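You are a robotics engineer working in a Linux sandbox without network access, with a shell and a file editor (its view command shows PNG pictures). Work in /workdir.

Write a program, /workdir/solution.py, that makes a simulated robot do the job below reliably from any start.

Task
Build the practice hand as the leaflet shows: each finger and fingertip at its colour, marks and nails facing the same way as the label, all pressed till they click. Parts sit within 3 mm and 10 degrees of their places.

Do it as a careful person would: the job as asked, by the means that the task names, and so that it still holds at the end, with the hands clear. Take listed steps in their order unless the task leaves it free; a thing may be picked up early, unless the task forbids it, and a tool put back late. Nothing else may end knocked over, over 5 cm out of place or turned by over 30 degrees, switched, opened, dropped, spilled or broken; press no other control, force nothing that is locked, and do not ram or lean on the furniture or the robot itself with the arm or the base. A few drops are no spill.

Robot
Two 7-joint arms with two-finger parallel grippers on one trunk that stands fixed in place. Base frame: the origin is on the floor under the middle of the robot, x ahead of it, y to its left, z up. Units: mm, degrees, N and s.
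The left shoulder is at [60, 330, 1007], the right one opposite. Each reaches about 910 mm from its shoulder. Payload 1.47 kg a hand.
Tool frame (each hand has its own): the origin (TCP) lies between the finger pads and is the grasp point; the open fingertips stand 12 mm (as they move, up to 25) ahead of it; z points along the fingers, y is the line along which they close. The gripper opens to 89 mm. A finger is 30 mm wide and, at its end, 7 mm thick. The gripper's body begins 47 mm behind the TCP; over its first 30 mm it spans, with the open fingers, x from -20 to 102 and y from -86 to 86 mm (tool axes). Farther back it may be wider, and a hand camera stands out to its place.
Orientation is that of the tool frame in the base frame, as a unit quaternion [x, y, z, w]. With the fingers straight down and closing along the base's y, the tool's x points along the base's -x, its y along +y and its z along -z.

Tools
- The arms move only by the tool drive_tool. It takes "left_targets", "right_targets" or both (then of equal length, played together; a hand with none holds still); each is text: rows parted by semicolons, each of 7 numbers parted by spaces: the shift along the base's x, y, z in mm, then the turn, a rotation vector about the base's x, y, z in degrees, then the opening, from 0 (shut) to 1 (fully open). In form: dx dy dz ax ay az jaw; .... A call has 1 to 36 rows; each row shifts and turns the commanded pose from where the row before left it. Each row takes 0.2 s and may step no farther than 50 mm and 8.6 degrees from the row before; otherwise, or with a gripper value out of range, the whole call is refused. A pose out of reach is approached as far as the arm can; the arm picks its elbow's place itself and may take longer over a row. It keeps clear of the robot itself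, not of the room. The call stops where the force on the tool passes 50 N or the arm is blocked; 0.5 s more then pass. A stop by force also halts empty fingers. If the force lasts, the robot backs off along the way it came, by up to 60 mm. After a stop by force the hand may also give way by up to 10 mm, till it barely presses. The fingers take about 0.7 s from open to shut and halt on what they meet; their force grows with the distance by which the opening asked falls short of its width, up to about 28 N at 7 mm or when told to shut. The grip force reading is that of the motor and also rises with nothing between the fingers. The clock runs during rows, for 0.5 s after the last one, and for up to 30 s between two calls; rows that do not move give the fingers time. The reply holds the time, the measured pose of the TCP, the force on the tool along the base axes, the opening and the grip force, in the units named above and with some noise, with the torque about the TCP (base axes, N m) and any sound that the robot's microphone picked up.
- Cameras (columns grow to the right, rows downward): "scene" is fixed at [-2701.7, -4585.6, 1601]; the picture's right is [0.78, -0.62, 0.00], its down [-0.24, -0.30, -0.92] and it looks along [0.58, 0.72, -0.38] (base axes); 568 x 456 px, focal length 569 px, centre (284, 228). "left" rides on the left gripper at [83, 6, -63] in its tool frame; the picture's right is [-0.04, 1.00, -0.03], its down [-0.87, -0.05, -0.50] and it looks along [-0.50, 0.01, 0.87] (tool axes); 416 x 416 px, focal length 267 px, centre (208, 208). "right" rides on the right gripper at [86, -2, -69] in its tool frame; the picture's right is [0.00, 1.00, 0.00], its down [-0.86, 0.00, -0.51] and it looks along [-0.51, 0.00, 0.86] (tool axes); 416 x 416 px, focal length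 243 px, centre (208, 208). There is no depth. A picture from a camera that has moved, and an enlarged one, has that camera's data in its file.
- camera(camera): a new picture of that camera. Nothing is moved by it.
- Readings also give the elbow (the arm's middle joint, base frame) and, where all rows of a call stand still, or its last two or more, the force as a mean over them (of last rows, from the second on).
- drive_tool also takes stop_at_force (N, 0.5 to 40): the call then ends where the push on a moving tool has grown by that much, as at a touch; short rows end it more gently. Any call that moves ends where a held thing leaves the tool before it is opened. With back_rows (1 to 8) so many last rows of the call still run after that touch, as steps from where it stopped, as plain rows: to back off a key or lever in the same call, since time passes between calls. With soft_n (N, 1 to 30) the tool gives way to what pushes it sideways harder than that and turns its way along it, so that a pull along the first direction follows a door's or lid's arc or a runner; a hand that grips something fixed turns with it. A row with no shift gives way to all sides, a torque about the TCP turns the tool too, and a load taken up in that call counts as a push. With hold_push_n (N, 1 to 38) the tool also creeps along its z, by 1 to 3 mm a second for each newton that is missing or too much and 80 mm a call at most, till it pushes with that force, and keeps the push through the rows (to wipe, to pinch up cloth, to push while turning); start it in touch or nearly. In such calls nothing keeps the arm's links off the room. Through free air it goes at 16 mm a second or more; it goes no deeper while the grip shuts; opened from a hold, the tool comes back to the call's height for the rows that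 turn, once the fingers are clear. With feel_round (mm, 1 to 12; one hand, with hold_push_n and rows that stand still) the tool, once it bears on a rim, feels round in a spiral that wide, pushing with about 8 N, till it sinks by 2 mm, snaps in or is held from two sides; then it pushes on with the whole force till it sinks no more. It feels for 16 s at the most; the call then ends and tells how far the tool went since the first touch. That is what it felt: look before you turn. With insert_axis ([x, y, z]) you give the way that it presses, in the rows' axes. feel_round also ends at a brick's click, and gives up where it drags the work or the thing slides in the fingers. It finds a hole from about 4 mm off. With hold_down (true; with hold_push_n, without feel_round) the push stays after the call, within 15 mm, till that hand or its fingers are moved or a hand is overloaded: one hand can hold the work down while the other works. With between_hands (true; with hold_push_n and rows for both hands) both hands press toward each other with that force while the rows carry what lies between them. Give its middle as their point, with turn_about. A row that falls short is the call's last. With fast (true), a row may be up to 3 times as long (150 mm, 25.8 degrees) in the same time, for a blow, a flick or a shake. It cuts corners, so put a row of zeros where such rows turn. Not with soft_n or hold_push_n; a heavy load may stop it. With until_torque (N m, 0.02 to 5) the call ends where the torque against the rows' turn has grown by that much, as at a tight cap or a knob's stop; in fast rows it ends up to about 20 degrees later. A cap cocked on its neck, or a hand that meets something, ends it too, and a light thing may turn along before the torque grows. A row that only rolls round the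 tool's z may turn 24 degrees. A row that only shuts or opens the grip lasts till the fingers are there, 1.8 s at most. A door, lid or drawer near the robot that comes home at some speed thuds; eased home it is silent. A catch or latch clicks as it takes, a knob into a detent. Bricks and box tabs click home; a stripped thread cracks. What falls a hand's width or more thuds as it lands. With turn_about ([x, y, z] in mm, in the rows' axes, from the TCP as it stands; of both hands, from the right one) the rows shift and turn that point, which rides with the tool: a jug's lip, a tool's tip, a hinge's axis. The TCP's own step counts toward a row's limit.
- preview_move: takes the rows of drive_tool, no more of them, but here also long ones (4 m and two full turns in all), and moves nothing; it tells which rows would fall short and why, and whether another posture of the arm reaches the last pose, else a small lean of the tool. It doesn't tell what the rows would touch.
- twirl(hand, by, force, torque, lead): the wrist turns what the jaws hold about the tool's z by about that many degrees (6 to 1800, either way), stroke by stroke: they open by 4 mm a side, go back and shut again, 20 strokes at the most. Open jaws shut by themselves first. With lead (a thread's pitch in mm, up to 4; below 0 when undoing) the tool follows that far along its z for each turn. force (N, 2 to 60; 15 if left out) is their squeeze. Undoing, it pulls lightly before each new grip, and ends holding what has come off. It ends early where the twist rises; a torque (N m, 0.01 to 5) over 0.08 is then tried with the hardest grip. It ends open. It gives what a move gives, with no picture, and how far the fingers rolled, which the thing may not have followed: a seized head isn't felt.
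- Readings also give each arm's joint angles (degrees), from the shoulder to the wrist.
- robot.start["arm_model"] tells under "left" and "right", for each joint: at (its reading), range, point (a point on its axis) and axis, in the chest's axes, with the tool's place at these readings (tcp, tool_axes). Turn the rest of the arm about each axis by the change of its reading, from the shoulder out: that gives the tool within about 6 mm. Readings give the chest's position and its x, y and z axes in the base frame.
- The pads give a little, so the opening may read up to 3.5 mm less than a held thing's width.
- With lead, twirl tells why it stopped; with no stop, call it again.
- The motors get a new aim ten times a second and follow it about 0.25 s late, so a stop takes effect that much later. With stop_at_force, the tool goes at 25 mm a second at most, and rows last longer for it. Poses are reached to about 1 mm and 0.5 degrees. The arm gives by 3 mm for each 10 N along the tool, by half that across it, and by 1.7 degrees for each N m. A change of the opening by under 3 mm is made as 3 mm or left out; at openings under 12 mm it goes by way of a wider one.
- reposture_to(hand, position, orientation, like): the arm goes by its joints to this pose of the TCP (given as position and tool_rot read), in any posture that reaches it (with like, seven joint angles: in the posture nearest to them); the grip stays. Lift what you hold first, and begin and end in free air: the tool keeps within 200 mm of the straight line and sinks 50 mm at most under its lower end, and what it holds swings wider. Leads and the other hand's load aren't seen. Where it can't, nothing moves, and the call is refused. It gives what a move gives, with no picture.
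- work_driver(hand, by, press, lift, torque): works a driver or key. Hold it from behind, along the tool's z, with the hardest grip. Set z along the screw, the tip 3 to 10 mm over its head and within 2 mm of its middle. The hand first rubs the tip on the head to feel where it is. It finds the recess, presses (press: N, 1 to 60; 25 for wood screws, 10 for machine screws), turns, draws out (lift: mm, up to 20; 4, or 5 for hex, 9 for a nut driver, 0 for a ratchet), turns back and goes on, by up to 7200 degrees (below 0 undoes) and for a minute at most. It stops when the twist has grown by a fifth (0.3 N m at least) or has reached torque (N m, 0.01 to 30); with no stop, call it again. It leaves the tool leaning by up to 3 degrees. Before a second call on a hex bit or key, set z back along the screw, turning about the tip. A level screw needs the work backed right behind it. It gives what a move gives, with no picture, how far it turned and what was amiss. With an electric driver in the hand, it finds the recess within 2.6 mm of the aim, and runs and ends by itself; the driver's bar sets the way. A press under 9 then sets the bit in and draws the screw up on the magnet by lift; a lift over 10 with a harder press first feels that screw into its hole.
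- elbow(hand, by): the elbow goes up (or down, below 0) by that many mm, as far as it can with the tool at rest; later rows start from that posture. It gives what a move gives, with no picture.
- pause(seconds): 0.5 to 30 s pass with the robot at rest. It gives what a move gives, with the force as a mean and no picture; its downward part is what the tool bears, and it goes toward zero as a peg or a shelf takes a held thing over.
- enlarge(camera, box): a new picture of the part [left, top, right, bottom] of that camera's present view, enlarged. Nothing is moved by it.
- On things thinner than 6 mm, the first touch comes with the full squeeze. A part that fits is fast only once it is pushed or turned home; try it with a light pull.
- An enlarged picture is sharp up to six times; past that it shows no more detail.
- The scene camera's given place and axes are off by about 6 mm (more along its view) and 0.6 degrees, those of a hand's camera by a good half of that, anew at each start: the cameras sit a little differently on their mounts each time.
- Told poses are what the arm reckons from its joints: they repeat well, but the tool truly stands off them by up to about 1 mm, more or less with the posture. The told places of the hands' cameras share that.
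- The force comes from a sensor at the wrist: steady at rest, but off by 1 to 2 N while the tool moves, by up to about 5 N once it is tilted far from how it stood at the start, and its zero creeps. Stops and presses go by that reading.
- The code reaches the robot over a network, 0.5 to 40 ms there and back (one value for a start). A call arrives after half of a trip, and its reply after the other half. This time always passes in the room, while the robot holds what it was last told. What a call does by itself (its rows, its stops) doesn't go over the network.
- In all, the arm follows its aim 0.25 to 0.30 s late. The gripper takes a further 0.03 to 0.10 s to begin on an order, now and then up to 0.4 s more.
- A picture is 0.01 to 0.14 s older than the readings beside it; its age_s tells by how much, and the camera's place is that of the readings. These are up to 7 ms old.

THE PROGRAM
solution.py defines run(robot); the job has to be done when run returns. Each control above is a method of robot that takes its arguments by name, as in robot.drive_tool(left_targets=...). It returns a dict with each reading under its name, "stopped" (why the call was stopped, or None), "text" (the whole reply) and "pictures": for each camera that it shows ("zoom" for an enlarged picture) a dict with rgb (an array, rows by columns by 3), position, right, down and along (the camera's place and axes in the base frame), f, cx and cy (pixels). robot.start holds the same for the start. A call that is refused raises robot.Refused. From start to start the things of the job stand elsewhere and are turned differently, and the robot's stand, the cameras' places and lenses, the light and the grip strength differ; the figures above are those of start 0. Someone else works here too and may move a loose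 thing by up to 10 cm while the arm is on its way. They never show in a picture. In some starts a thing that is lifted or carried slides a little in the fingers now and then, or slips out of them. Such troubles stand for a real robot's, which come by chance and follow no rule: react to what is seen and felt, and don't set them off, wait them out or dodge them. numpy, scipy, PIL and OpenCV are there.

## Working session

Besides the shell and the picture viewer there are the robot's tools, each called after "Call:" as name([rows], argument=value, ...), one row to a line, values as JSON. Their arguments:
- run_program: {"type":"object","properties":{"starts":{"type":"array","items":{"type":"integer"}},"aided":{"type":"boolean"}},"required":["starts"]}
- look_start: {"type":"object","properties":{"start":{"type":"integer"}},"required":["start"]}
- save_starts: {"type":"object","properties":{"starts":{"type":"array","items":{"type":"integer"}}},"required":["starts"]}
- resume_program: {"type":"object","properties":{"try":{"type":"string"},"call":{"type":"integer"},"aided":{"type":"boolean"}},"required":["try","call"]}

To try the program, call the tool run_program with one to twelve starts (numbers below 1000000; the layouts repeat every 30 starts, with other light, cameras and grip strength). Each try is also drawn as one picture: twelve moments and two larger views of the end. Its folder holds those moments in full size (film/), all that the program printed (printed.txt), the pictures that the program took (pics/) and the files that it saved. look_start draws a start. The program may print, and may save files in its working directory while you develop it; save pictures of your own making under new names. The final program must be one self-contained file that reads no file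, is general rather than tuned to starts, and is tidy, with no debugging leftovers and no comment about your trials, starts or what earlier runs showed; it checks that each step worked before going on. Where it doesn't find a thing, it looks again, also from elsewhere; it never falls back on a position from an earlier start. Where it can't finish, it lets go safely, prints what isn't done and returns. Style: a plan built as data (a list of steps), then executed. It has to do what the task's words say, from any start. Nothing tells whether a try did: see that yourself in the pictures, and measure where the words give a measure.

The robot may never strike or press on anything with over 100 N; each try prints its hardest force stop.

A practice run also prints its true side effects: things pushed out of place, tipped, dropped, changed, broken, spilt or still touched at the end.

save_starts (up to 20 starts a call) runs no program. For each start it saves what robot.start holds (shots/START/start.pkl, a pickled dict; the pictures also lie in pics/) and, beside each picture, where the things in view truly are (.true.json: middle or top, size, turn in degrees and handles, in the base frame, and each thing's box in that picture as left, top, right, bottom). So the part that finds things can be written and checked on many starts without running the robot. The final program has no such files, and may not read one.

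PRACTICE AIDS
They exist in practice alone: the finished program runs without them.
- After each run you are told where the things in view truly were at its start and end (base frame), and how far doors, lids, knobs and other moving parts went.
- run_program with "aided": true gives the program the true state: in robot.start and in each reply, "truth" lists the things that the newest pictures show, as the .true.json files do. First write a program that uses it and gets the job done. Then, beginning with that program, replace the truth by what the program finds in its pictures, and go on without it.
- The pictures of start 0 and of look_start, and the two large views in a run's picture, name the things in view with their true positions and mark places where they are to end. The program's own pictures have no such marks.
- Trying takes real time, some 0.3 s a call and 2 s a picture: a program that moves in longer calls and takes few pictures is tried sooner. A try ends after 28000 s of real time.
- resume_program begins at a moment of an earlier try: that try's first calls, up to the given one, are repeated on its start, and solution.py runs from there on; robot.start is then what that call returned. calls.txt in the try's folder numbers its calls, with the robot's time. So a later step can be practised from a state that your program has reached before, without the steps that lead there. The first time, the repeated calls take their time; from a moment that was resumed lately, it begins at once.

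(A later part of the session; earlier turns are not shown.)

Call:
run_program(starts=[61,45,49,44,62,63,64,65,66,67,68,69], aided=true)

```text
start 61: the program ran to its end; ended at 1555 s after 613 calls; force stops 0; side effects: none; picture: runs/031_start61/film.png
truly, at the start (base frame, mm): practice hand stand middle [607.0, 75.0, 785.0], turned -157.0 degrees; plastic palm middle [572.0, 364.0, 784.0], turned -26.0 degrees; plastic thumb middle [515.0, -56.0, 776.0], turned 49.0 degrees; plastic index finger middle [657.0, -77.0, 776.0], turned -9.0 degrees; plastic long finger middle [643.0, -268.0, 809.0], turned -85.0 degrees; plastic ring finger middle [630.0, -119.0, 806.0], turned -92.0 degrees; plastic little finger middle [664.0, -154.0, 776.0], turned -151.0 degrees; red fingertip middle [583.0, -125.0, 776.0], turned 158.0 degrees; yellow fingertip middle [577.0, -291.0, 776.0], turned -130.0 degrees; teal fingertip middle [608.0, -264.0, 776.0], turned 124.0 degrees; purple fingertip middle [594.0, -85.0, 776.0], turned -1.0 degrees; pink fingertip middle [475.0, -227.0, 770.0], turned -177.0 degrees; pink parts board middle [594.0, -172.0, 771.0], turned -85.0 degrees; cotton pad middle [774.0, -314.0, 765.0], its own corners [[739.0, -292.0, 765.0], [749.0, -341.0, 765.0], [810.0, -336.0, 765.0], [799.0, -287.0, 765.0]], 100% lying open; cotton pad middle [774.0, -245.0, 765.0], its own corners [[743.0, -217.0, 765.0], [744.0, -266.0, 765.0], [805.0, -273.0, 765.0], [803.0, -223.0, 765.0]], 100% lying open; instrument tray middle [722.0, -483.0, 777.0], turned -36.0 degrees
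truly, at the end (base frame, mm): practice hand stand middle [607.0, 75.0, 785.0], turned -156.0 degrees; plastic palm middle [622.0, 81.0, 842.0], turned -156.0 degrees; plastic thumb middle [669.0, 102.0, 869.0], turned -156.0 degrees; plastic index finger middle [639.0, 89.0, 921.0], turned -156.0 degrees; plastic long finger middle [618.0, 79.0, 926.0], turned -155.0 degrees; plastic ring finger middle [597.0, 70.0, 923.0], turned -155.0 degrees; plastic little finger middle [576.0, 61.0, 916.0], turned -156.0 degrees; red fingertip middle [669.0, 102.0, 906.0], turned -157.0 degrees; yellow fingertip middle [639.0, 89.0, 966.0], turned -156.0 degrees; teal fingertip middle [618.0, 80.0, 975.0], turned -155.0 degrees; purple fingertip middle [597.0, 70.0, 970.0], turned -159.0 degrees; pink fingertip middle [575.0, 61.0, 955.0], turned -155.0 degrees; practice hand leaflet middle [580.0, 650.0, 894.0], turned -90.0 degrees
truly, parts that move: acetone pump slides from 0 (shut) to 8 (open) mm: -0 at the start, -0 to -0 on the way, -0 at the end
purple finger: the right arm did not get there (None)
purple finger: the right arm did not get there (None)
purple finger: the right arm did not get there (None)
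red tip: the grip missed it
red tip: the grip missed it
real 1793s cpu 259s

start 45: the program ran to its end; ended at 1199 s after 462 calls; force stops 1, the hardest at 101 N; side effects: none; picture: runs/031_start45/film.png
truly, at the start (base frame, mm): practice hand stand middle [695.0, 114.0, 789.0], turned 165.0 degrees; plastic palm middle [644.0, 419.0, 789.0], turned -53.0 degrees; plastic thumb middle [779.0, -83.0, 775.0], turned 145.0 degrees; plastic index finger middle [720.0, -14.0, 781.0], turned -3.0 degrees; plastic long finger middle [703.0, -229.0, 813.0], turned 93.0 degrees; plastic ring finger middle [696.0, -79.0, 811.0], turned -87.0 degrees; plastic little finger middle [734.0, -159.0, 781.0], turned -140.0 degrees; red fingertip middle [617.0, -22.0, 780.0], turned 54.0 degrees; yellow fingertip middle [654.0, -204.0, 780.0], turned 62.0 degrees; teal fingertip middle [585.0, -130.0, 780.0], turned -83.0 degrees; purple fingertip middle [607.0, -201.0, 790.0], turned 96.0 degrees; pink fingertip middle [631.0, -58.0, 780.0], turned 123.0 degrees; pink parts board middle [658.0, -131.0, 776.0], turned -87.0 degrees; grey parts board middle [690.0, 359.0, 775.0], turned -98.0 degrees
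truly, at the end (base frame, mm): practice hand stand middle [649.0, 146.0, 789.0], turned 167.0 degrees; plastic palm middle [664.0, 142.0, 846.0], turned 167.0 degrees; plastic thumb middle [616.0, 154.0, 918.0], turned 167.0 degrees; plastic index finger middle [683.0, 138.0, 926.0], turned 168.0 degrees; plastic long finger middle [660.0, 143.0, 930.0], turned 168.0 degrees; plastic ring finger middle [696.0, -79.0, 811.0], turned -87.0 degrees; plastic little finger middle [734.0, -159.0, 781.0], turned -140.0 degrees; red fingertip middle [617.0, -22.0, 780.0], turned 54.0 degrees; teal fingertip middle [585.0, -130.0, 780.0], turned -83.0 degrees; pink fingertip middle [631.0, -58.0, 780.0], turned 123.0 degrees
truly, parts that move: acetone pump slides from 0 (shut) to 8 (open) mm: -0 at the start, -0 to -0 on the way, -0 at the end
yellow finger: the left arm did not get there (None)
yellow finger: the left arm did not get there (None)
yellow finger: the left arm did not get there (None)
yellow finger: the left arm did not get there (None)
yellow finger: the left arm did not get there (None)
yellow finger: the left arm did not get there (None)
yellow finger: the left arm did not get there (None)
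yellow finger: the left arm did not get there (None)
yellow finger: the left arm did not get there (None)
yellow finger: the left arm did not get there (None)
red finger: there was no room to take it
red finger: the left arm did not get there (None)
red finger: the left arm did not get there (None)
red finger: the left arm did not get there (None)
red finger: the left arm did not get there (None)
red finger: the left arm did not get there (None)
red finger: the left arm did not get there (None)
red finger: the left arm did not get there (None)
red finger: the left arm did not get there (None)
red finger: the left arm did not get there (None)
red finger: the left arm did not get there (None)
red finger: the left arm did not get there (None)
red finger: the left arm did not get there (None)
red finger: the left arm did not get there (None)
red finger: the left arm did not get there (None)
red finger: the left arm did not get there (None)
red finger: the left arm did not get there (None)
red finger: the left arm did not get there (None)
red finger: the left arm did not get there (None)
red finger: the left arm did not get there (None)
red finger: the left arm did not get there (None)
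red finger: the left arm did not get there (None)
red finger: the left arm did not get there (None)
red finger: the left arm did not get there (None)
red finger: the left arm did not get there (None)
red finger: the left arm did not get there (None)
red finger: the left arm did not get there (None)
red finger: the left arm did not get there (None)
red finger: the left arm did not get there (None)
Stopped: the red finger would not go home. Not done: fit part red finger, fit part pink finger, fit part purple finger, fit part teal tip, fit part yellow tip, fit part red tip, fit part pink tip, fit part purple tip, inspect
real 1341s cpu 173s

start 49: the program ran to its end; ended at 1508 s after 586 calls; force stops 0; side effects: none; picture: runs/031_start49/film.png
truly, at the start (base frame, mm): practice hand stand middle [720.0, 101.0, 777.0], turned -83.0 degrees; plastic palm middle [748.0, 227.0, 816.0], turned 167.0 degrees; plastic thumb middle [633.0, -317.0, 763.0], turned -98.0 degrees; plastic index finger middle [764.0, -17.0, 766.0], turned 48.0 degrees; plastic long finger middle [710.0, -215.0, 801.0], turned 86.0 degrees; plastic ring finger middle [708.0, -65.0, 798.0], turned 91.0 degrees; plastic little finger middle [680.0, -169.0, 768.0], turned 164.0 degrees; red fingertip middle [635.0, -177.0, 768.0], turned -115.0 degrees; yellow fingertip middle [681.0, -84.0, 768.0], turned 168.0 degrees; teal fingertip middle [595.0, -77.0, 768.0], turned -119.0 degrees; purple fingertip middle [597.0, -208.0, 768.0], turned 178.0 degrees; pink fingertip middle [669.0, -31.0, 768.0], turned 62.0 degrees; pink parts board middle [669.0, -116.0, 763.0], turned -89.0 degrees
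truly, at the end (base frame, mm): practice hand stand middle [685.0, 115.0, 777.0], turned -86.0 degrees; plastic palm middle [684.0, 131.0, 834.0], turned -86.0 degrees; plastic thumb middle [680.0, 182.0, 861.0], turned -86.0 degrees; plastic index finger middle [683.0, 150.0, 913.0], turned -86.0 degrees; plastic long finger middle [684.0, 127.0, 918.0], turned -87.0 degrees; plastic ring finger middle [686.0, 104.0, 915.0], turned -87.0 degrees; plastic little finger middle [687.0, 81.0, 908.0], turned -85.0 degrees; red fingertip middle [680.0, 182.0, 898.0], turned -87.0 degrees; yellow fingertip middle [682.0, 150.0, 958.0], turned -85.0 degrees; teal fingertip middle [684.0, 127.0, 967.0], turned -85.0 degrees; purple fingertip middle [685.0, 103.0, 961.0], turned -85.0 degrees; pink fingertip middle [687.0, 81.0, 946.0], turned -84.0 degrees
truly, parts that move: acetone pump slides from 0 (shut) to 8 (open) mm: -0 at the start, -0 to -0 on the way, -0 at the end
pink finger: there was no room to take it
real 1705s cpu 250s

start 44: the program ran to its end; ended at 1638 s after 696 calls; force stops 0; side effects: none; picture: runs/031_start44/film.png
truly, at the start (base frame, mm): practice hand stand middle [698.0, 1.0, 790.0], turned -69.0 degrees; plastic palm middle [749.0, 256.0, 790.0], turned -111.0 degrees; plastic thumb middle [533.0, -321.0, 782.0], turned 65.0 degrees; plastic index finger middle [627.0, -120.0, 782.0], turned 130.0 degrees; plastic long finger middle [632.0, -329.0, 814.0], turned -101.0 degrees; plastic ring finger middle [661.0, -181.0, 812.0], turned 88.0 degrees; plastic little finger middle [687.0, -226.0, 782.0], turned -47.0 degrees; red fingertip middle [547.0, -191.0, 781.0], turned -27.0 degrees; yellow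 fingertip middle [561.0, -130.0, 781.0], turned -69.0 degrees; teal fingertip middle [605.0, -207.0, 781.0], turned -106.0 degrees; purple fingertip middle [537.0, -238.0, 781.0], turned -142.0 degrees; pink fingertip middle [587.0, -261.0, 781.0], turned -152.0 degrees; pink parts board middle [612.0, -223.0, 777.0], turned -101.0 degrees
truly, at the end (base frame, mm): practice hand stand middle [658.0, -4.0, 790.0], turned -71.0 degrees; plastic palm middle [652.0, 10.0, 847.0], turned -71.0 degrees; plastic thumb middle [636.0, 59.0, 875.0], turned -71.0 degrees; plastic index finger middle [646.0, 28.0, 927.0], turned -70.0 degrees; plastic long finger middle [654.0, 6.0, 932.0], turned -71.0 degrees; plastic ring finger middle [661.0, -15.0, 929.0], turned -70.0 degrees; plastic little finger middle [669.0, -37.0, 922.0], turned -73.0 degrees; red fingertip middle [635.0, 59.0, 911.0], turned -71.0 degrees; yellow fingertip middle [646.0, 28.0, 971.0], turned -70.0 degrees; teal fingertip middle [653.0, 6.0, 980.0], turned -70.0 degrees; purple fingertip middle [661.0, -15.0, 975.0], turned -70.0 degrees; pink fingertip middle [668.0, -37.0, 960.0], turned -70.0 degrees
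palm: it has shifted in the grip
yellow finger: the right arm did not get there (None)
yellow finger: the right arm did not get there (None)
yellow finger: the right arm did not get there (None)
red finger: the right arm did not get there (None)
red finger: the right arm did not get there (None)
red finger: the right arm did not get there (None)
red finger: the right arm did not get there (None)
purple finger: the right arm did not get there (None)
purple finger: the right arm did not get there (None)
purple finger: the right arm did not get there (None)
purple finger: the right arm did not get there (None)
purple finger: the right arm did not get there (None)
purple finger: the right arm did not get there (None)
purple finger: the right arm did not get there (None)
purple finger: the right arm did not get there (None)
purple finger: the right arm did not get there (None)
purple finger: the right arm did not get there (None)
red tip: the right arm did not get there (None)
red tip: the right arm did not get there (None)
red tip: the right arm did not get there (None)
red tip: the right arm did not get there (None)
red tip: the right arm did not get there (None)
red tip: the right arm did not get there (None)
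red tip: the right arm did not get there (None)
red tip: the right arm did not get there (None)
real 1929s cpu 291s

start 62: the program ran to its end; ended at 1219 s after 493 calls; force stops 0; side effects: none; picture: runs/031_start62/film.png
truly, at the start (base frame, mm): practice hand stand middle [635.0, 9.0, 792.0], turned -111.0 degrees; plastic palm middle [665.0, 180.0, 831.0], turned 109.0 degrees; plastic thumb middle [729.0, -315.0, 782.0], turned 42.0 degrees; plastic index finger middle [687.0, -157.0, 812.0], turned 87.0 degrees; plastic long finger middle [690.0, -107.0, 816.0], turned 87.0 degrees; plastic ring finger middle [678.0, -307.0, 814.0], turned -88.0 degrees; plastic little finger middle [684.0, -207.0, 806.0], turned -93.0 degrees; red fingertip middle [609.0, -170.0, 793.0], turned 93.0 degrees; yellow fingertip middle [662.0, -383.0, 777.0], turned -84.0 degrees; teal fingertip middle [566.0, -182.0, 783.0], turned -65.0 degrees; purple fingertip middle [573.0, -256.0, 783.0], turned -164.0 degrees; pink fingertip middle [575.0, -126.0, 783.0], turned -146.0 degrees; grey parts board middle [691.0, 202.0, 778.0], turned -78.0 degrees; pink parts board middle [644.0, -205.0, 779.0], turned -93.0 degrees
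truly, at the end (base frame, mm): practice hand stand middle [635.0, 9.0, 792.0], turned -111.0 degrees; plastic palm middle [640.0, 24.0, 849.0], turned -111.0 degrees; plastic thumb middle [659.0, 71.0, 877.0], turned -110.0 degrees; plastic index finger middle [647.0, 41.0, 929.0], turned -112.0 degrees; plastic long finger middle [639.0, 20.0, 933.0], turned -108.0 degrees; plastic ring finger middle [630.0, -2.0, 931.0], turned -111.0 degrees; plastic little finger middle [622.0, -23.0, 923.0], turned -113.0 degrees; red fingertip middle [659.0, 72.0, 913.0], turned -113.0 degrees; yellow fingertip middle [647.0, 42.0, 973.0], turned -112.0 degrees; teal fingertip middle [638.0, 20.0, 982.0], turned -111.0 degrees; purple fingertip middle [630.0, -2.0, 977.0], turned -111.0 degrees; pink fingertip middle [621.0, -23.0, 962.0], turned -111.0 degrees; practice hand leaflet middle [689.0, 573.0, 902.0], turned -90.0 degrees
yellow finger: the right arm did not get there (None)
yellow finger: the right arm did not get there (None)
yellow finger: the right arm did not get there (None)
yellow finger: the right arm did not get there (None)
real 1471s cpu 201s

start 63: the program did not end by itself; ended at 737 s after 292 calls; force stops 0; side effects: ph long tip is still touched; picture: runs/031_start63/film.png
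truly, at the start (base frame, mm): practice hand stand middle [614.0, -6.0, 786.0], turned 80.0 degrees; plastic palm middle [656.0, 244.0, 786.0], turned -128.0 degrees; plastic thumb middle [596.0, -294.0, 778.0], turned -15.0 degrees; plastic index finger middle [713.0, -154.0, 777.0], turned 83.0 degrees; plastic long finger middle [600.0, -356.0, 810.0], turned 80.0 degrees; plastic ring finger middle [647.0, -214.0, 808.0], turned -114.0 degrees; plastic little finger middle [708.0, -271.0, 772.0], turned -101.0 degrees; red fingertip middle [562.0, -207.0, 787.0], turned -78.0 degrees; yellow fingertip middle [484.0, -369.0, 771.0], turned -122.0 degrees; teal fingertip middle [565.0, -145.0, 777.0], turned -75.0 degrees; purple fingertip middle [518.0, -200.0, 777.0], turned -117.0 degrees; pink fingertip middle [544.0, -253.0, 777.0], turned -120.0 degrees; pink parts board middle [593.0, -249.0, 773.0], turned -108.0 degrees; cotton pad middle [777.0, -427.0, 767.0], its own corners [[746.0, -399.0, 766.0], [747.0, -449.0, 766.0], [807.0, -456.0, 766.0], [806.0, -406.0, 766.0]], 100% lying open; cotton pad middle [789.0, -359.0, 767.0], its own corners [[764.0, -326.0, 766.0], [756.0, -375.0, 766.0], [814.0, -393.0, 766.0], [822.0, -343.0, 766.0]], 100% lying open; gel brush middle [771.0, -135.0, 768.0], turned -99.0 degrees
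truly, at the end (base frame, mm): practice hand stand middle [614.0, -6.0, 786.0], turned 80.0 degrees; plastic palm middle [611.0, -21.0, 843.0], turned 80.0 degrees; plastic thumb middle [602.0, -72.0, 871.0], turned 79.0 degrees; plastic index finger middle [607.0, -40.0, 923.0], turned 79.0 degrees; plastic ring finger middle [616.0, 6.0, 925.0], turned 80.0 degrees; plastic little finger middle [620.0, 28.0, 917.0], turned 82.0 degrees; red fingertip middle [562.0, -207.0, 787.0], turned -78.0 degrees; yellow fingertip middle [484.0, -369.0, 771.0], turned -122.0 degrees; teal fingertip middle [564.0, -146.0, 818.0], turned -75.0 degrees; purple fingertip middle [520.0, -198.0, 777.0], turned -116.0 degrees; pink fingertip middle [544.0, -253.0, 777.0], turned -120.0 degrees; pink parts board middle [593.0, -249.0, 773.0], turned -108.0 degrees; gel brush middle [771.0, -135.0, 768.0], turned -99.0 degrees; gel brush middle [818.0, -148.0, 768.0], turned -99.0 degrees; gel brush middle [852.0, -154.0, 768.0], turned -101.0 degrees; cotton pad middle [789.0, -359.0, 767.0], its own corners [[764.0, -326.0, 766.0], [756.0, -375.0, 766.0], [814.0, -393.0, 766.0], [822.0, -343.0, 766.0]], 100% lying open

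start 64: the program ran to its end; ended at 1128 s after 506 calls; force stops 0; side effects: none; picture: runs/031_start64/film.png
truly, at the start (base frame, mm): practice hand stand middle [541.0, 75.0, 791.0], turned 48.0 degrees; plastic palm middle [763.0, 304.0, 785.0], turned -152.0 degrees; plastic thumb middle [565.0, -275.0, 782.0], turned 113.0 degrees; plastic index finger middle [580.0, -129.0, 809.0], turned -96.0 degrees; plastic long finger middle [622.0, -103.0, 815.0], turned 60.0 degrees; plastic ring finger middle [505.0, -261.0, 811.0], turned -115.0 degrees; plastic little finger middle [607.0, -196.0, 782.0], turned 137.0 degrees; red fingertip middle [564.0, -32.0, 782.0], turned -142.0 degrees; yellow fingertip middle [528.0, -148.0, 782.0], turned 114.0 degrees; teal fingertip middle [469.0, -236.0, 782.0], turned 24.0 degrees; purple fingertip middle [486.0, -178.0, 791.0], turned 73.0 degrees; pink fingertip middle [513.0, -63.0, 782.0], turned -171.0 degrees; pink parts board middle [538.0, -172.0, 777.0], turned -119.0 degrees; grey parts board middle [644.0, 306.0, 777.0], turned -99.0 degrees; cotton pad middle [717.0, -279.0, 771.0], its own corners [[694.0, -244.0, 770.0], [683.0, -292.0, 770.0], [740.0, -314.0, 771.0], [751.0, -265.0, 771.0]], 100% lying open; cotton pad middle [700.0, -346.0, 771.0], its own corners [[671.0, -315.0, 770.0], [669.0, -366.0, 770.0], [729.0, -377.0, 770.0], [731.0, -326.0, 770.0]], 100% lying open
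truly, at the end (base frame, mm): practice hand stand middle [541.0, 75.0, 791.0], turned 48.0 degrees; plastic palm middle [530.0, 63.0, 848.0], turned 49.0 degrees; plastic index finger middle [518.0, 49.0, 927.0], turned 49.0 degrees; plastic long finger middle [533.0, 66.0, 932.0], turned 48.0 degrees; plastic little finger middle [563.0, 101.0, 922.0], turned 47.0 degrees; red fingertip middle [569.0, -27.0, 782.0], turned -144.0 degrees; yellow fingertip middle [604.0, 191.0, 776.0], turned -90.0 degrees; pink fingertip middle [517.0, -57.0, 782.0], turned -173.0 degrees
red finger: the red finger is no longer in the grip
teal tip: the teal tip is no longer in the grip
yellow tip: the left arm did not get there (None)
yellow tip: the left arm did not get there (None)
yellow tip: the left arm did not get there (None)
yellow tip: the left arm did not get there (None)
yellow tip: the left arm did not get there (None)
yellow tip: the left arm did not get there (None)
yellow tip: the left arm did not get there (off its way)
yellow tip: the left arm did not get there (None)
yellow tip: the left arm did not get there (None)
yellow tip: the left arm did not get there (None)
yellow tip: the left arm did not get there (None)
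yellow tip: the left arm did not get there (None)
yellow tip: the left arm did not get there (None)
yellow tip: the left arm did not get there (None)
yellow tip: the left arm did not get there (None)
yellow tip: the left arm did not get there (None)
yellow tip: the left arm did not get there (None)
yellow tip: the left arm did not get there (None)
yellow tip: the left arm did not get there (off its way)
yellow tip: the left arm did not get there (None)
yellow tip: the left arm did not get there (off its way)
yellow tip: the left arm did not get there (None)
yellow tip: the left arm did not get there (None)
yellow tip: the left arm did not get there (None)
yellow tip: the left arm did not get there (None)
yellow tip: the left arm did not get there (None)
yellow tip: the left arm did not get there (None)
yellow tip: the left arm did not get there (None)
yellow tip: the left arm did not get there (None)
yellow tip: the left arm did not get there (None)
yellow tip: the left arm did not get there (None)
yellow tip: the left arm did not get there (None)
yellow tip: the left arm did not get there (None)
Stopped: the yellow tip would not go home. Not done: fit part yellow tip, fit part red tip, fit part pink tip, fit part purple tip, inspect
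real 1500s cpu 263s

start 65: the program did not end by itself; ended at 980 s after 390 calls; force stops 1, the hardest at 53 N; side effects: ph long tip is still touched; picture: runs/031_start65/film.png
truly, at the start (base frame, mm): practice hand stand middle [609.0, 174.0, 782.0], turned -156.0 degrees; plastic palm middle [643.0, 391.0, 781.0], turned 110.0 degrees; plastic thumb middle [528.0, -129.0, 773.0], turned -31.0 degrees; plastic index finger middle [691.0, -51.0, 773.0], turned -139.0 degrees; plastic long finger middle [613.0, -258.0, 806.0], turned 82.0 degrees; plastic ring finger middle [648.0, -113.0, 803.0], turned 80.0 degrees; plastic little finger middle [684.0, -138.0, 773.0], turned -18.0 degrees; red fingertip middle [546.0, -204.0, 782.0], turned 88.0 degrees; yellow fingertip middle [507.0, -202.0, 773.0], turned -131.0 degrees; teal fingertip middle [617.0, -81.0, 773.0], turned -137.0 degrees; purple fingertip middle [573.0, -67.0, 782.0], turned -113.0 degrees; pink fingertip middle [572.0, -159.0, 773.0], turned 84.0 degrees; pink parts board middle [598.0, -152.0, 768.0], turned -104.0 degrees; grey parts board middle [625.0, 358.0, 768.0], turned -99.0 degrees
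truly, at the end (base frame, mm): practice hand stand middle [609.0, 174.0, 782.0], turned -156.0 degrees; plastic palm middle [623.0, 181.0, 839.0], turned -156.0 degrees; plastic thumb middle [670.0, 202.0, 866.0], turned -155.0 degrees; plastic index finger middle [640.0, 188.0, 918.0], turned -158.0 degrees; plastic ring finger middle [598.0, 169.0, 920.0], turned -156.0 degrees; plastic little finger middle [577.0, 160.0, 913.0], turned -156.0 degrees; teal fingertip middle [616.0, -81.0, 813.0], turned -137.0 degrees; purple fingertip middle [572.0, -67.0, 782.0], turned -114.0 degrees; pink fingertip middle [571.0, -159.0, 773.0], turned 84.0 degrees; pink parts board middle [597.0, -152.0, 768.0], turned -104.0 degrees; gel brush middle [739.0, 48.0, 763.0], turned -99.0 degrees; cotton pad middle [808.0, -182.0, 762.0], its own corners [[780.0, -151.0, 762.0], [777.0, -201.0, 762.0], [836.0, -214.0, 762.0], [840.0, -163.0, 762.0]], 100% lying open; gel brush middle [819.0, 31.0, 763.0], turned -95.0 degrees; cotton pad middle [802.0, -251.0, 762.0], its own corners [[768.0, -225.0, 762.0], [774.0, -275.0, 762.0], [835.0, -277.0, 762.0], [829.0, -227.0, 762.0]], 100% lying open; gel brush middle [853.0, 27.0, 763.0], turned -96.0 degrees; red polish pot middle [916.0, 31.0, 768.0], turned -96.0 degrees
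truly, parts that move: acetone pump slides from 0 (shut) to 8 (open) mm: -0 at the start, -0 to -0 on the way, -0 at the end
purple finger: the right arm did not get there (None)
purple finger: the right arm did not get there (None)
purple finger: the right arm did not get there (None)

start 66: the program did not end by itself; ended at 757 s after 303 calls; force stops 1, the hardest at 131 N; side effects: none; picture: runs/031_start66/film.png
truly, at the start (base frame, mm): practice hand stand middle [641.0, 114.0, 782.0], turned 87.0 degrees; plastic palm middle [625.0, 392.0, 781.0], turned -133.0 degrees; plastic thumb middle [535.0, -113.0, 773.0], turned -83.0 degrees; plastic index finger middle [692.0, -9.0, 774.0], turned -10.0 degrees; plastic long finger middle [634.0, -68.0, 805.0], turned -85.0 degrees; plastic ring finger middle [654.0, -110.0, 803.0], turned 77.0 degrees; plastic little finger middle [646.0, -210.0, 796.0], turned -86.0 degrees; red fingertip middle [547.0, -233.0, 773.0], turned -63.0 degrees; yellow fingertip middle [593.0, -154.0, 773.0], turned -118.0 degrees; teal fingertip middle [586.0, -16.0, 782.0], turned -79.0 degrees; purple fingertip middle [557.0, -66.0, 773.0], turned -160.0 degrees; pink fingertip middle [611.0, -188.0, 773.0], turned -125.0 degrees; pink parts board middle [614.0, -107.0, 768.0], turned -94.0 degrees; grey parts board middle [631.0, 311.0, 768.0], turned -70.0 degrees
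truly, at the end (base frame, mm): practice hand stand middle [641.0, 114.0, 782.0], turned 87.0 degrees; plastic palm middle [640.0, 99.0, 839.0], turned 87.0 degrees; plastic thumb middle [638.0, 47.0, 867.0], turned 88.0 degrees; plastic index finger middle [639.0, 80.0, 919.0], turned 88.0 degrees; plastic long finger middle [640.0, 103.0, 923.0], turned 88.0 degrees; plastic ring finger middle [641.0, 126.0, 921.0], turned 88.0 degrees; plastic little finger middle [642.0, 149.0, 913.0], turned 87.0 degrees; yellow fingertip middle [592.0, -154.0, 773.0], turned -118.0 degrees; teal fingertip middle [640.0, 103.0, 972.0], turned 88.0 degrees; purple fingertip middle [556.0, -66.0, 773.0], turned -160.0 degrees; pink fingertip middle [610.0, -188.0, 773.0], turned -125.0 degrees; pink parts board middle [614.0, -107.0, 768.0], turned -94.0 degrees; cotton pad middle [837.0, -186.0, 763.0], its own corners [[805.0, -159.0, 762.0], [808.0, -209.0, 762.0], [869.0, -214.0, 762.0], [866.0, -163.0, 762.0]], 100% lying open; gel brush middle [780.0, 19.0, 763.0], turned -87.0 degrees; cotton pad middle [840.0, -255.0, 762.0], its own corners [[803.0, -234.0, 762.0], [815.0, -283.0, 762.0], [875.0, -277.0, 762.0], [864.0, -228.0, 762.0]], 100% lying open; gel brush middle [821.0, 27.0, 763.0], turned -87.0 degrees
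red finger: the right arm did not get there (None)

start 67: the program ran to its end; ended at 1318 s after 514 calls; force stops 0; side effects: none; picture: runs/031_start67/film.png
truly, at the start (base frame, mm): practice hand stand middle [618.0, 196.0, 781.0], turned -68.0 degrees; plastic palm middle [530.0, 466.0, 781.0], turned -148.0 degrees; plastic thumb middle [717.0, -145.0, 773.0], turned -29.0 degrees; plastic index finger middle [674.0, 92.0, 773.0], turned -166.0 degrees; plastic long finger middle [688.0, -120.0, 805.0], turned -79.0 degrees; plastic ring finger middle [660.0, 27.0, 803.0], turned -79.0 degrees; plastic little finger middle [669.0, -22.0, 795.0], turned 101.0 degrees; red fingertip middle [609.0, 24.0, 772.0], turned 146.0 degrees; yellow fingertip middle [637.0, -107.0, 772.0], turned -124.0 degrees; teal fingertip middle [548.0, 40.0, 772.0], turned 163.0 degrees; purple fingertip middle [568.0, -8.0, 772.0], turned 121.0 degrees; pink fingertip middle [570.0, -116.0, 772.0], turned 128.0 degrees; grey parts board middle [556.0, 407.0, 767.0], turned -69.0 degrees; practice nail middle [667.0, 442.0, 770.0], turned -91.0 degrees; pink parts board middle [630.0, -30.0, 768.0], turned -79.0 degrees; practice nail middle [758.0, 346.0, 770.0], turned -89.0 degrees
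truly, at the end (base frame, mm): practice hand stand middle [609.0, 203.0, 781.0], turned -79.0 degrees; plastic palm middle [606.0, 219.0, 839.0], turned -79.0 degrees; plastic thumb middle [596.0, 269.0, 866.0], turned -76.0 degrees; plastic index finger middle [603.0, 237.0, 918.0], turned -79.0 degrees; plastic long finger middle [607.0, 214.0, 923.0], turned -80.0 degrees; plastic ring finger middle [611.0, 192.0, 920.0], turned -79.0 degrees; plastic little finger middle [616.0, 169.0, 913.0], turned -78.0 degrees; red fingertip middle [596.0, 269.0, 902.0], turned -72.0 degrees; yellow fingertip middle [602.0, 237.0, 962.0], turned -79.0 degrees; teal fingertip middle [607.0, 214.0, 971.0], turned -82.0 degrees; purple fingertip middle [611.0, 192.0, 966.0], turned -79.0 degrees; pink fingertip middle [616.0, 170.0, 951.0], turned -79.0 degrees; grey parts board middle [556.0, 407.0, 768.0], turned -69.0 degrees
truly, parts that move: acetone pump slides from 0 (shut) to 8 (open) mm: -0 at the start, -0 to -0 on the way, -0 at the end
real 1570s cpu 234s

start 68: the program ran to its end; ended at 3604 s after 1263 calls; force stops 0; side effects: none; picture: runs/031_start68/film.png
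truly, at the start (base frame, mm): practice hand stand middle [682.0, 114.0, 776.0], turned 84.0 degrees; plastic palm middle [650.0, 353.0, 776.0], turned -20.0 degrees; plastic thumb middle [740.0, -50.0, 762.0], turned -32.0 degrees; plastic index finger middle [748.0, -5.0, 762.0], turned -97.0 degrees; plastic long finger middle [717.0, -240.0, 800.0], turned -75.0 degrees; plastic ring finger middle [679.0, -95.0, 797.0], turned 105.0 degrees; plastic little finger middle [663.0, -167.0, 768.0], turned -167.0 degrees; red fingertip middle [581.0, -101.0, 767.0], turned 63.0 degrees; yellow fingertip middle [546.0, -251.0, 761.0], turned -178.0 degrees; teal fingertip middle [571.0, -75.0, 767.0], turned -103.0 degrees; purple fingertip middle [584.0, -191.0, 767.0], turned 119.0 degrees; pink fingertip middle [609.0, -179.0, 776.0], turned 81.0 degrees; pink parts board middle [653.0, -154.0, 762.0], turned -75.0 degrees
truly, at the end (base frame, mm): practice hand stand middle [662.0, 118.0, 776.0], turned 86.0 degrees; plastic palm middle [661.0, 102.0, 833.0], turned 87.0 degrees; plastic thumb middle [659.0, 51.0, 861.0], turned 87.0 degrees; plastic index finger middle [660.0, 83.0, 913.0], turned 88.0 degrees; plastic long finger middle [662.0, 106.0, 917.0], turned 86.0 degrees; plastic little finger middle [664.0, 152.0, 907.0], turned 87.0 degrees; red fingertip middle [539.0, -182.0, 761.0], turned 70.0 degrees; yellow fingertip middle [546.0, -251.0, 761.0], turned -178.0 degrees; teal fingertip middle [565.0, -104.0, 767.0], turned -100.0 degrees; purple fingertip middle [584.0, -192.0, 767.0], turned 119.0 degrees; pink fingertip middle [609.0, -179.0, 776.0], turned 81.0 degrees
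truly, parts that move: acetone pump slides from 0 (shut) to 8 (open) mm: -0 at the start, -0 to -0 on the way, -0 at the end
teal tip: there was no room to take it
teal tip: there was no room to take it
teal tip: there was no room to take it
teal tip: there was no room to take it
teal tip: there was no room to take it
teal tip: there was no room to take it
teal tip: there was no room to take it
teal tip: there was no room to take it
teal tip: there was no room to take it
teal tip: there was no room to take it
teal tip: there was no room to take it
teal tip: there was no room to take it
teal tip: there was no room to take it
teal tip: there was no room to take it
teal tip: there was no room to take it
teal tip: there was no room to take it
teal tip: there was no room to take it
teal tip: there was no room to take it
teal tip: there was no room to take it
teal tip: there was no room to take it
teal tip: there was no room to take it
teal tip: there was no room to take it
teal tip: there was no room to take it
teal tip: there was no room to take it
teal tip: there was no room to take it
teal tip: there was no room to take it
teal tip: there was no room to take it
teal tip: there was no room to take it
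teal tip: there was no room to take it
teal tip: there was no room to take it
teal tip: there was no room to take it
teal tip: there was no room to take it
teal tip: there was no room to take it
teal tip: there was no room to take it
teal tip: there was no room to take it
teal tip: there was no room to take it
Stopped: the teal tip would not go home. Not done: fit part teal tip, fit part yellow tip, fit part red tip, fit part pink tip, fit part purple tip, inspect
real 3494s cpu 757s

start 69: the program ran to its end; ended at 1344 s after 518 calls; force stops 0; side effects: none; picture: runs/031_start69/film.png
truly, at the start (base frame, mm): practice hand stand middle [529.0, 186.0, 784.0], turned -31.0 degrees; plastic palm middle [488.0, 408.0, 782.0], turned -41.0 degrees; plastic thumb middle [551.0, -21.0, 776.0], turned -73.0 degrees; plastic index finger middle [657.0, 62.0, 804.0], turned -97.0 degrees; plastic long finger middle [632.0, -137.0, 808.0], turned -97.0 degrees; plastic ring finger middle [651.0, 12.0, 806.0], turned -97.0 degrees; plastic little finger middle [672.0, -64.0, 776.0], turned 154.0 degrees; red fingertip middle [531.0, -103.0, 775.0], turned 55.0 degrees; yellow fingertip middle [559.0, 82.0, 775.0], turned -148.0 degrees; teal fingertip middle [620.0, 28.0, 775.0], turned -55.0 degrees; purple fingertip middle [535.0, -69.0, 785.0], turned -116.0 degrees; pink fingertip middle [507.0, -52.0, 770.0], turned -14.0 degrees; pink parts board middle [605.0, -33.0, 771.0], turned -97.0 degrees; grey parts board middle [575.0, 389.0, 770.0], turned -85.0 degrees; cotton pad middle [788.0, -85.0, 765.0], its own corners [[755.0, -60.0, 764.0], [761.0, -109.0, 764.0], [822.0, -111.0, 764.0], [816.0, -61.0, 764.0]], 100% lying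 open; cotton pad middle [795.0, -154.0, 765.0], its own corners [[757.0, -135.0, 764.0], [772.0, -183.0, 764.0], [832.0, -174.0, 764.0], [817.0, -125.0, 764.0]], 100% lying open
truly, at the end (base frame, mm): practice hand stand middle [529.0, 186.0, 784.0], turned -31.0 degrees; plastic palm middle [516.0, 194.0, 841.0], turned -31.0 degrees; plastic thumb middle [472.0, 221.0, 869.0], turned -31.0 degrees; plastic index finger middle [500.0, 204.0, 921.0], turned -31.0 degrees; plastic long finger middle [519.0, 192.0, 925.0], turned -30.0 degrees; plastic ring finger middle [539.0, 180.0, 923.0], turned -31.0 degrees; plastic little finger middle [559.0, 168.0, 915.0], turned -30.0 degrees; red fingertip middle [471.0, 221.0, 905.0], turned -32.0 degrees; yellow fingertip middle [499.0, 204.0, 965.0], turned -32.0 degrees; teal fingertip middle [519.0, 192.0, 974.0], turned -32.0 degrees; purple fingertip middle [539.0, 180.0, 969.0], turned -31.0 degrees; pink fingertip middle [558.0, 168.0, 954.0], turned -31.0 degrees; grey parts board middle [575.0, 389.0, 770.0], turned -85.0 degrees
yellow tip: it has shifted in the grip
red tip: the right arm did not get there (None)
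red tip: the right arm did not get there (None)
red tip: the right arm did not get there (None)
pink tip: the pink tip is no longer in the grip
real 1619s cpu 243s
```

```bash
cd /workdir && ls && wc -l src/*.py dev/*.py && ls runs 2>/dev/null | tail -15; cat dev/lg.sh dev/mk.sh
```

```text
dev
pics
runs
shots
solution.py
src
start0
   196 src/a_geom.py
    62 src/b_views.py
    92 src/c_shapes.py
   105 src/c_things.py
    79 src/d_render.py
   133 src/e_fit.py
    89 src/f_calib.py
   141 src/g_find.py
   203 src/h_scene.py
    65 src/i_room.py
   195 src/j_plan.py
    96 src/k_arms.py
   145 src/l_look.py
   310 src/m_build.py
    29 dev/base0.py
    71 dev/base1.py
    67 dev/collect.py
    13 dev/ds.py
     8 dev/ed.py
    29 dev/ins.py
    51 dev/kin.py
    86 dev/lib.py
    85 dev/models.py
    15 dev/mont.py
     7 dev/params.py
    30 dev/rect.py
    38 dev/refine.py
    14 dev/res.py
     7 dev/sv.py
    15 dev/t_big.py
    10 dev/t_cal.py
    25 dev/t_cal2.py
    15 dev/t_col.py
    12 dev/t_col2.py
    19 dev/t_find.py
    18 dev/t_inh.py
    24 dev/t_inst.py
    12 dev/t_looks.py
     9 dev/t_noway.py
    15 dev/t_pad.py
    34 dev/t_plan.py
    28 dev/t_ref.py
    11 dev/t_show.py
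    22 dev/t_tones.py
    11 dev/t_v.py
    17 dev/truthtab.py
    72 dev/wrap.py
  2830 total
028_start61
029_start45
030_start45
031_start44
031_start45
031_start49
031_start61
031_start62
031_start63
031_start64
031_start65
031_start66
031_start67
031_start68
031_start69
#!/bin/bash
# lg.sh run part
d=$(ls -d /workdir/runs/*$1 | tail -1)
sed -n "/PART $2/,/DONE $2/p" $d/log.txt | grep -v "jaw [1-9]" | sed 's/; the commanded pose.*measured one//; s/stopped in row [0-9]* ([a-z]* hand): //; s/{.beyond[^}]*}//; s/  */ /g; s/\[ /[/g' | awk '{k=$3 $4 $5 $7; if($3=="grip" && k==p) next; if($3=="grip") p=k; if($3=="next") p=""; print}' | cut -d' ' -f2- | cut -c1-170
#!/bin/bash
cd /workdir; cat src/*.py dev/wrap.py "$@" > solution.py; python3 -m pyflakes solution.py 2>/dev/null | head; python3 -c "import ast;ast.parse(open('/workdir/solution.py').read())"
```

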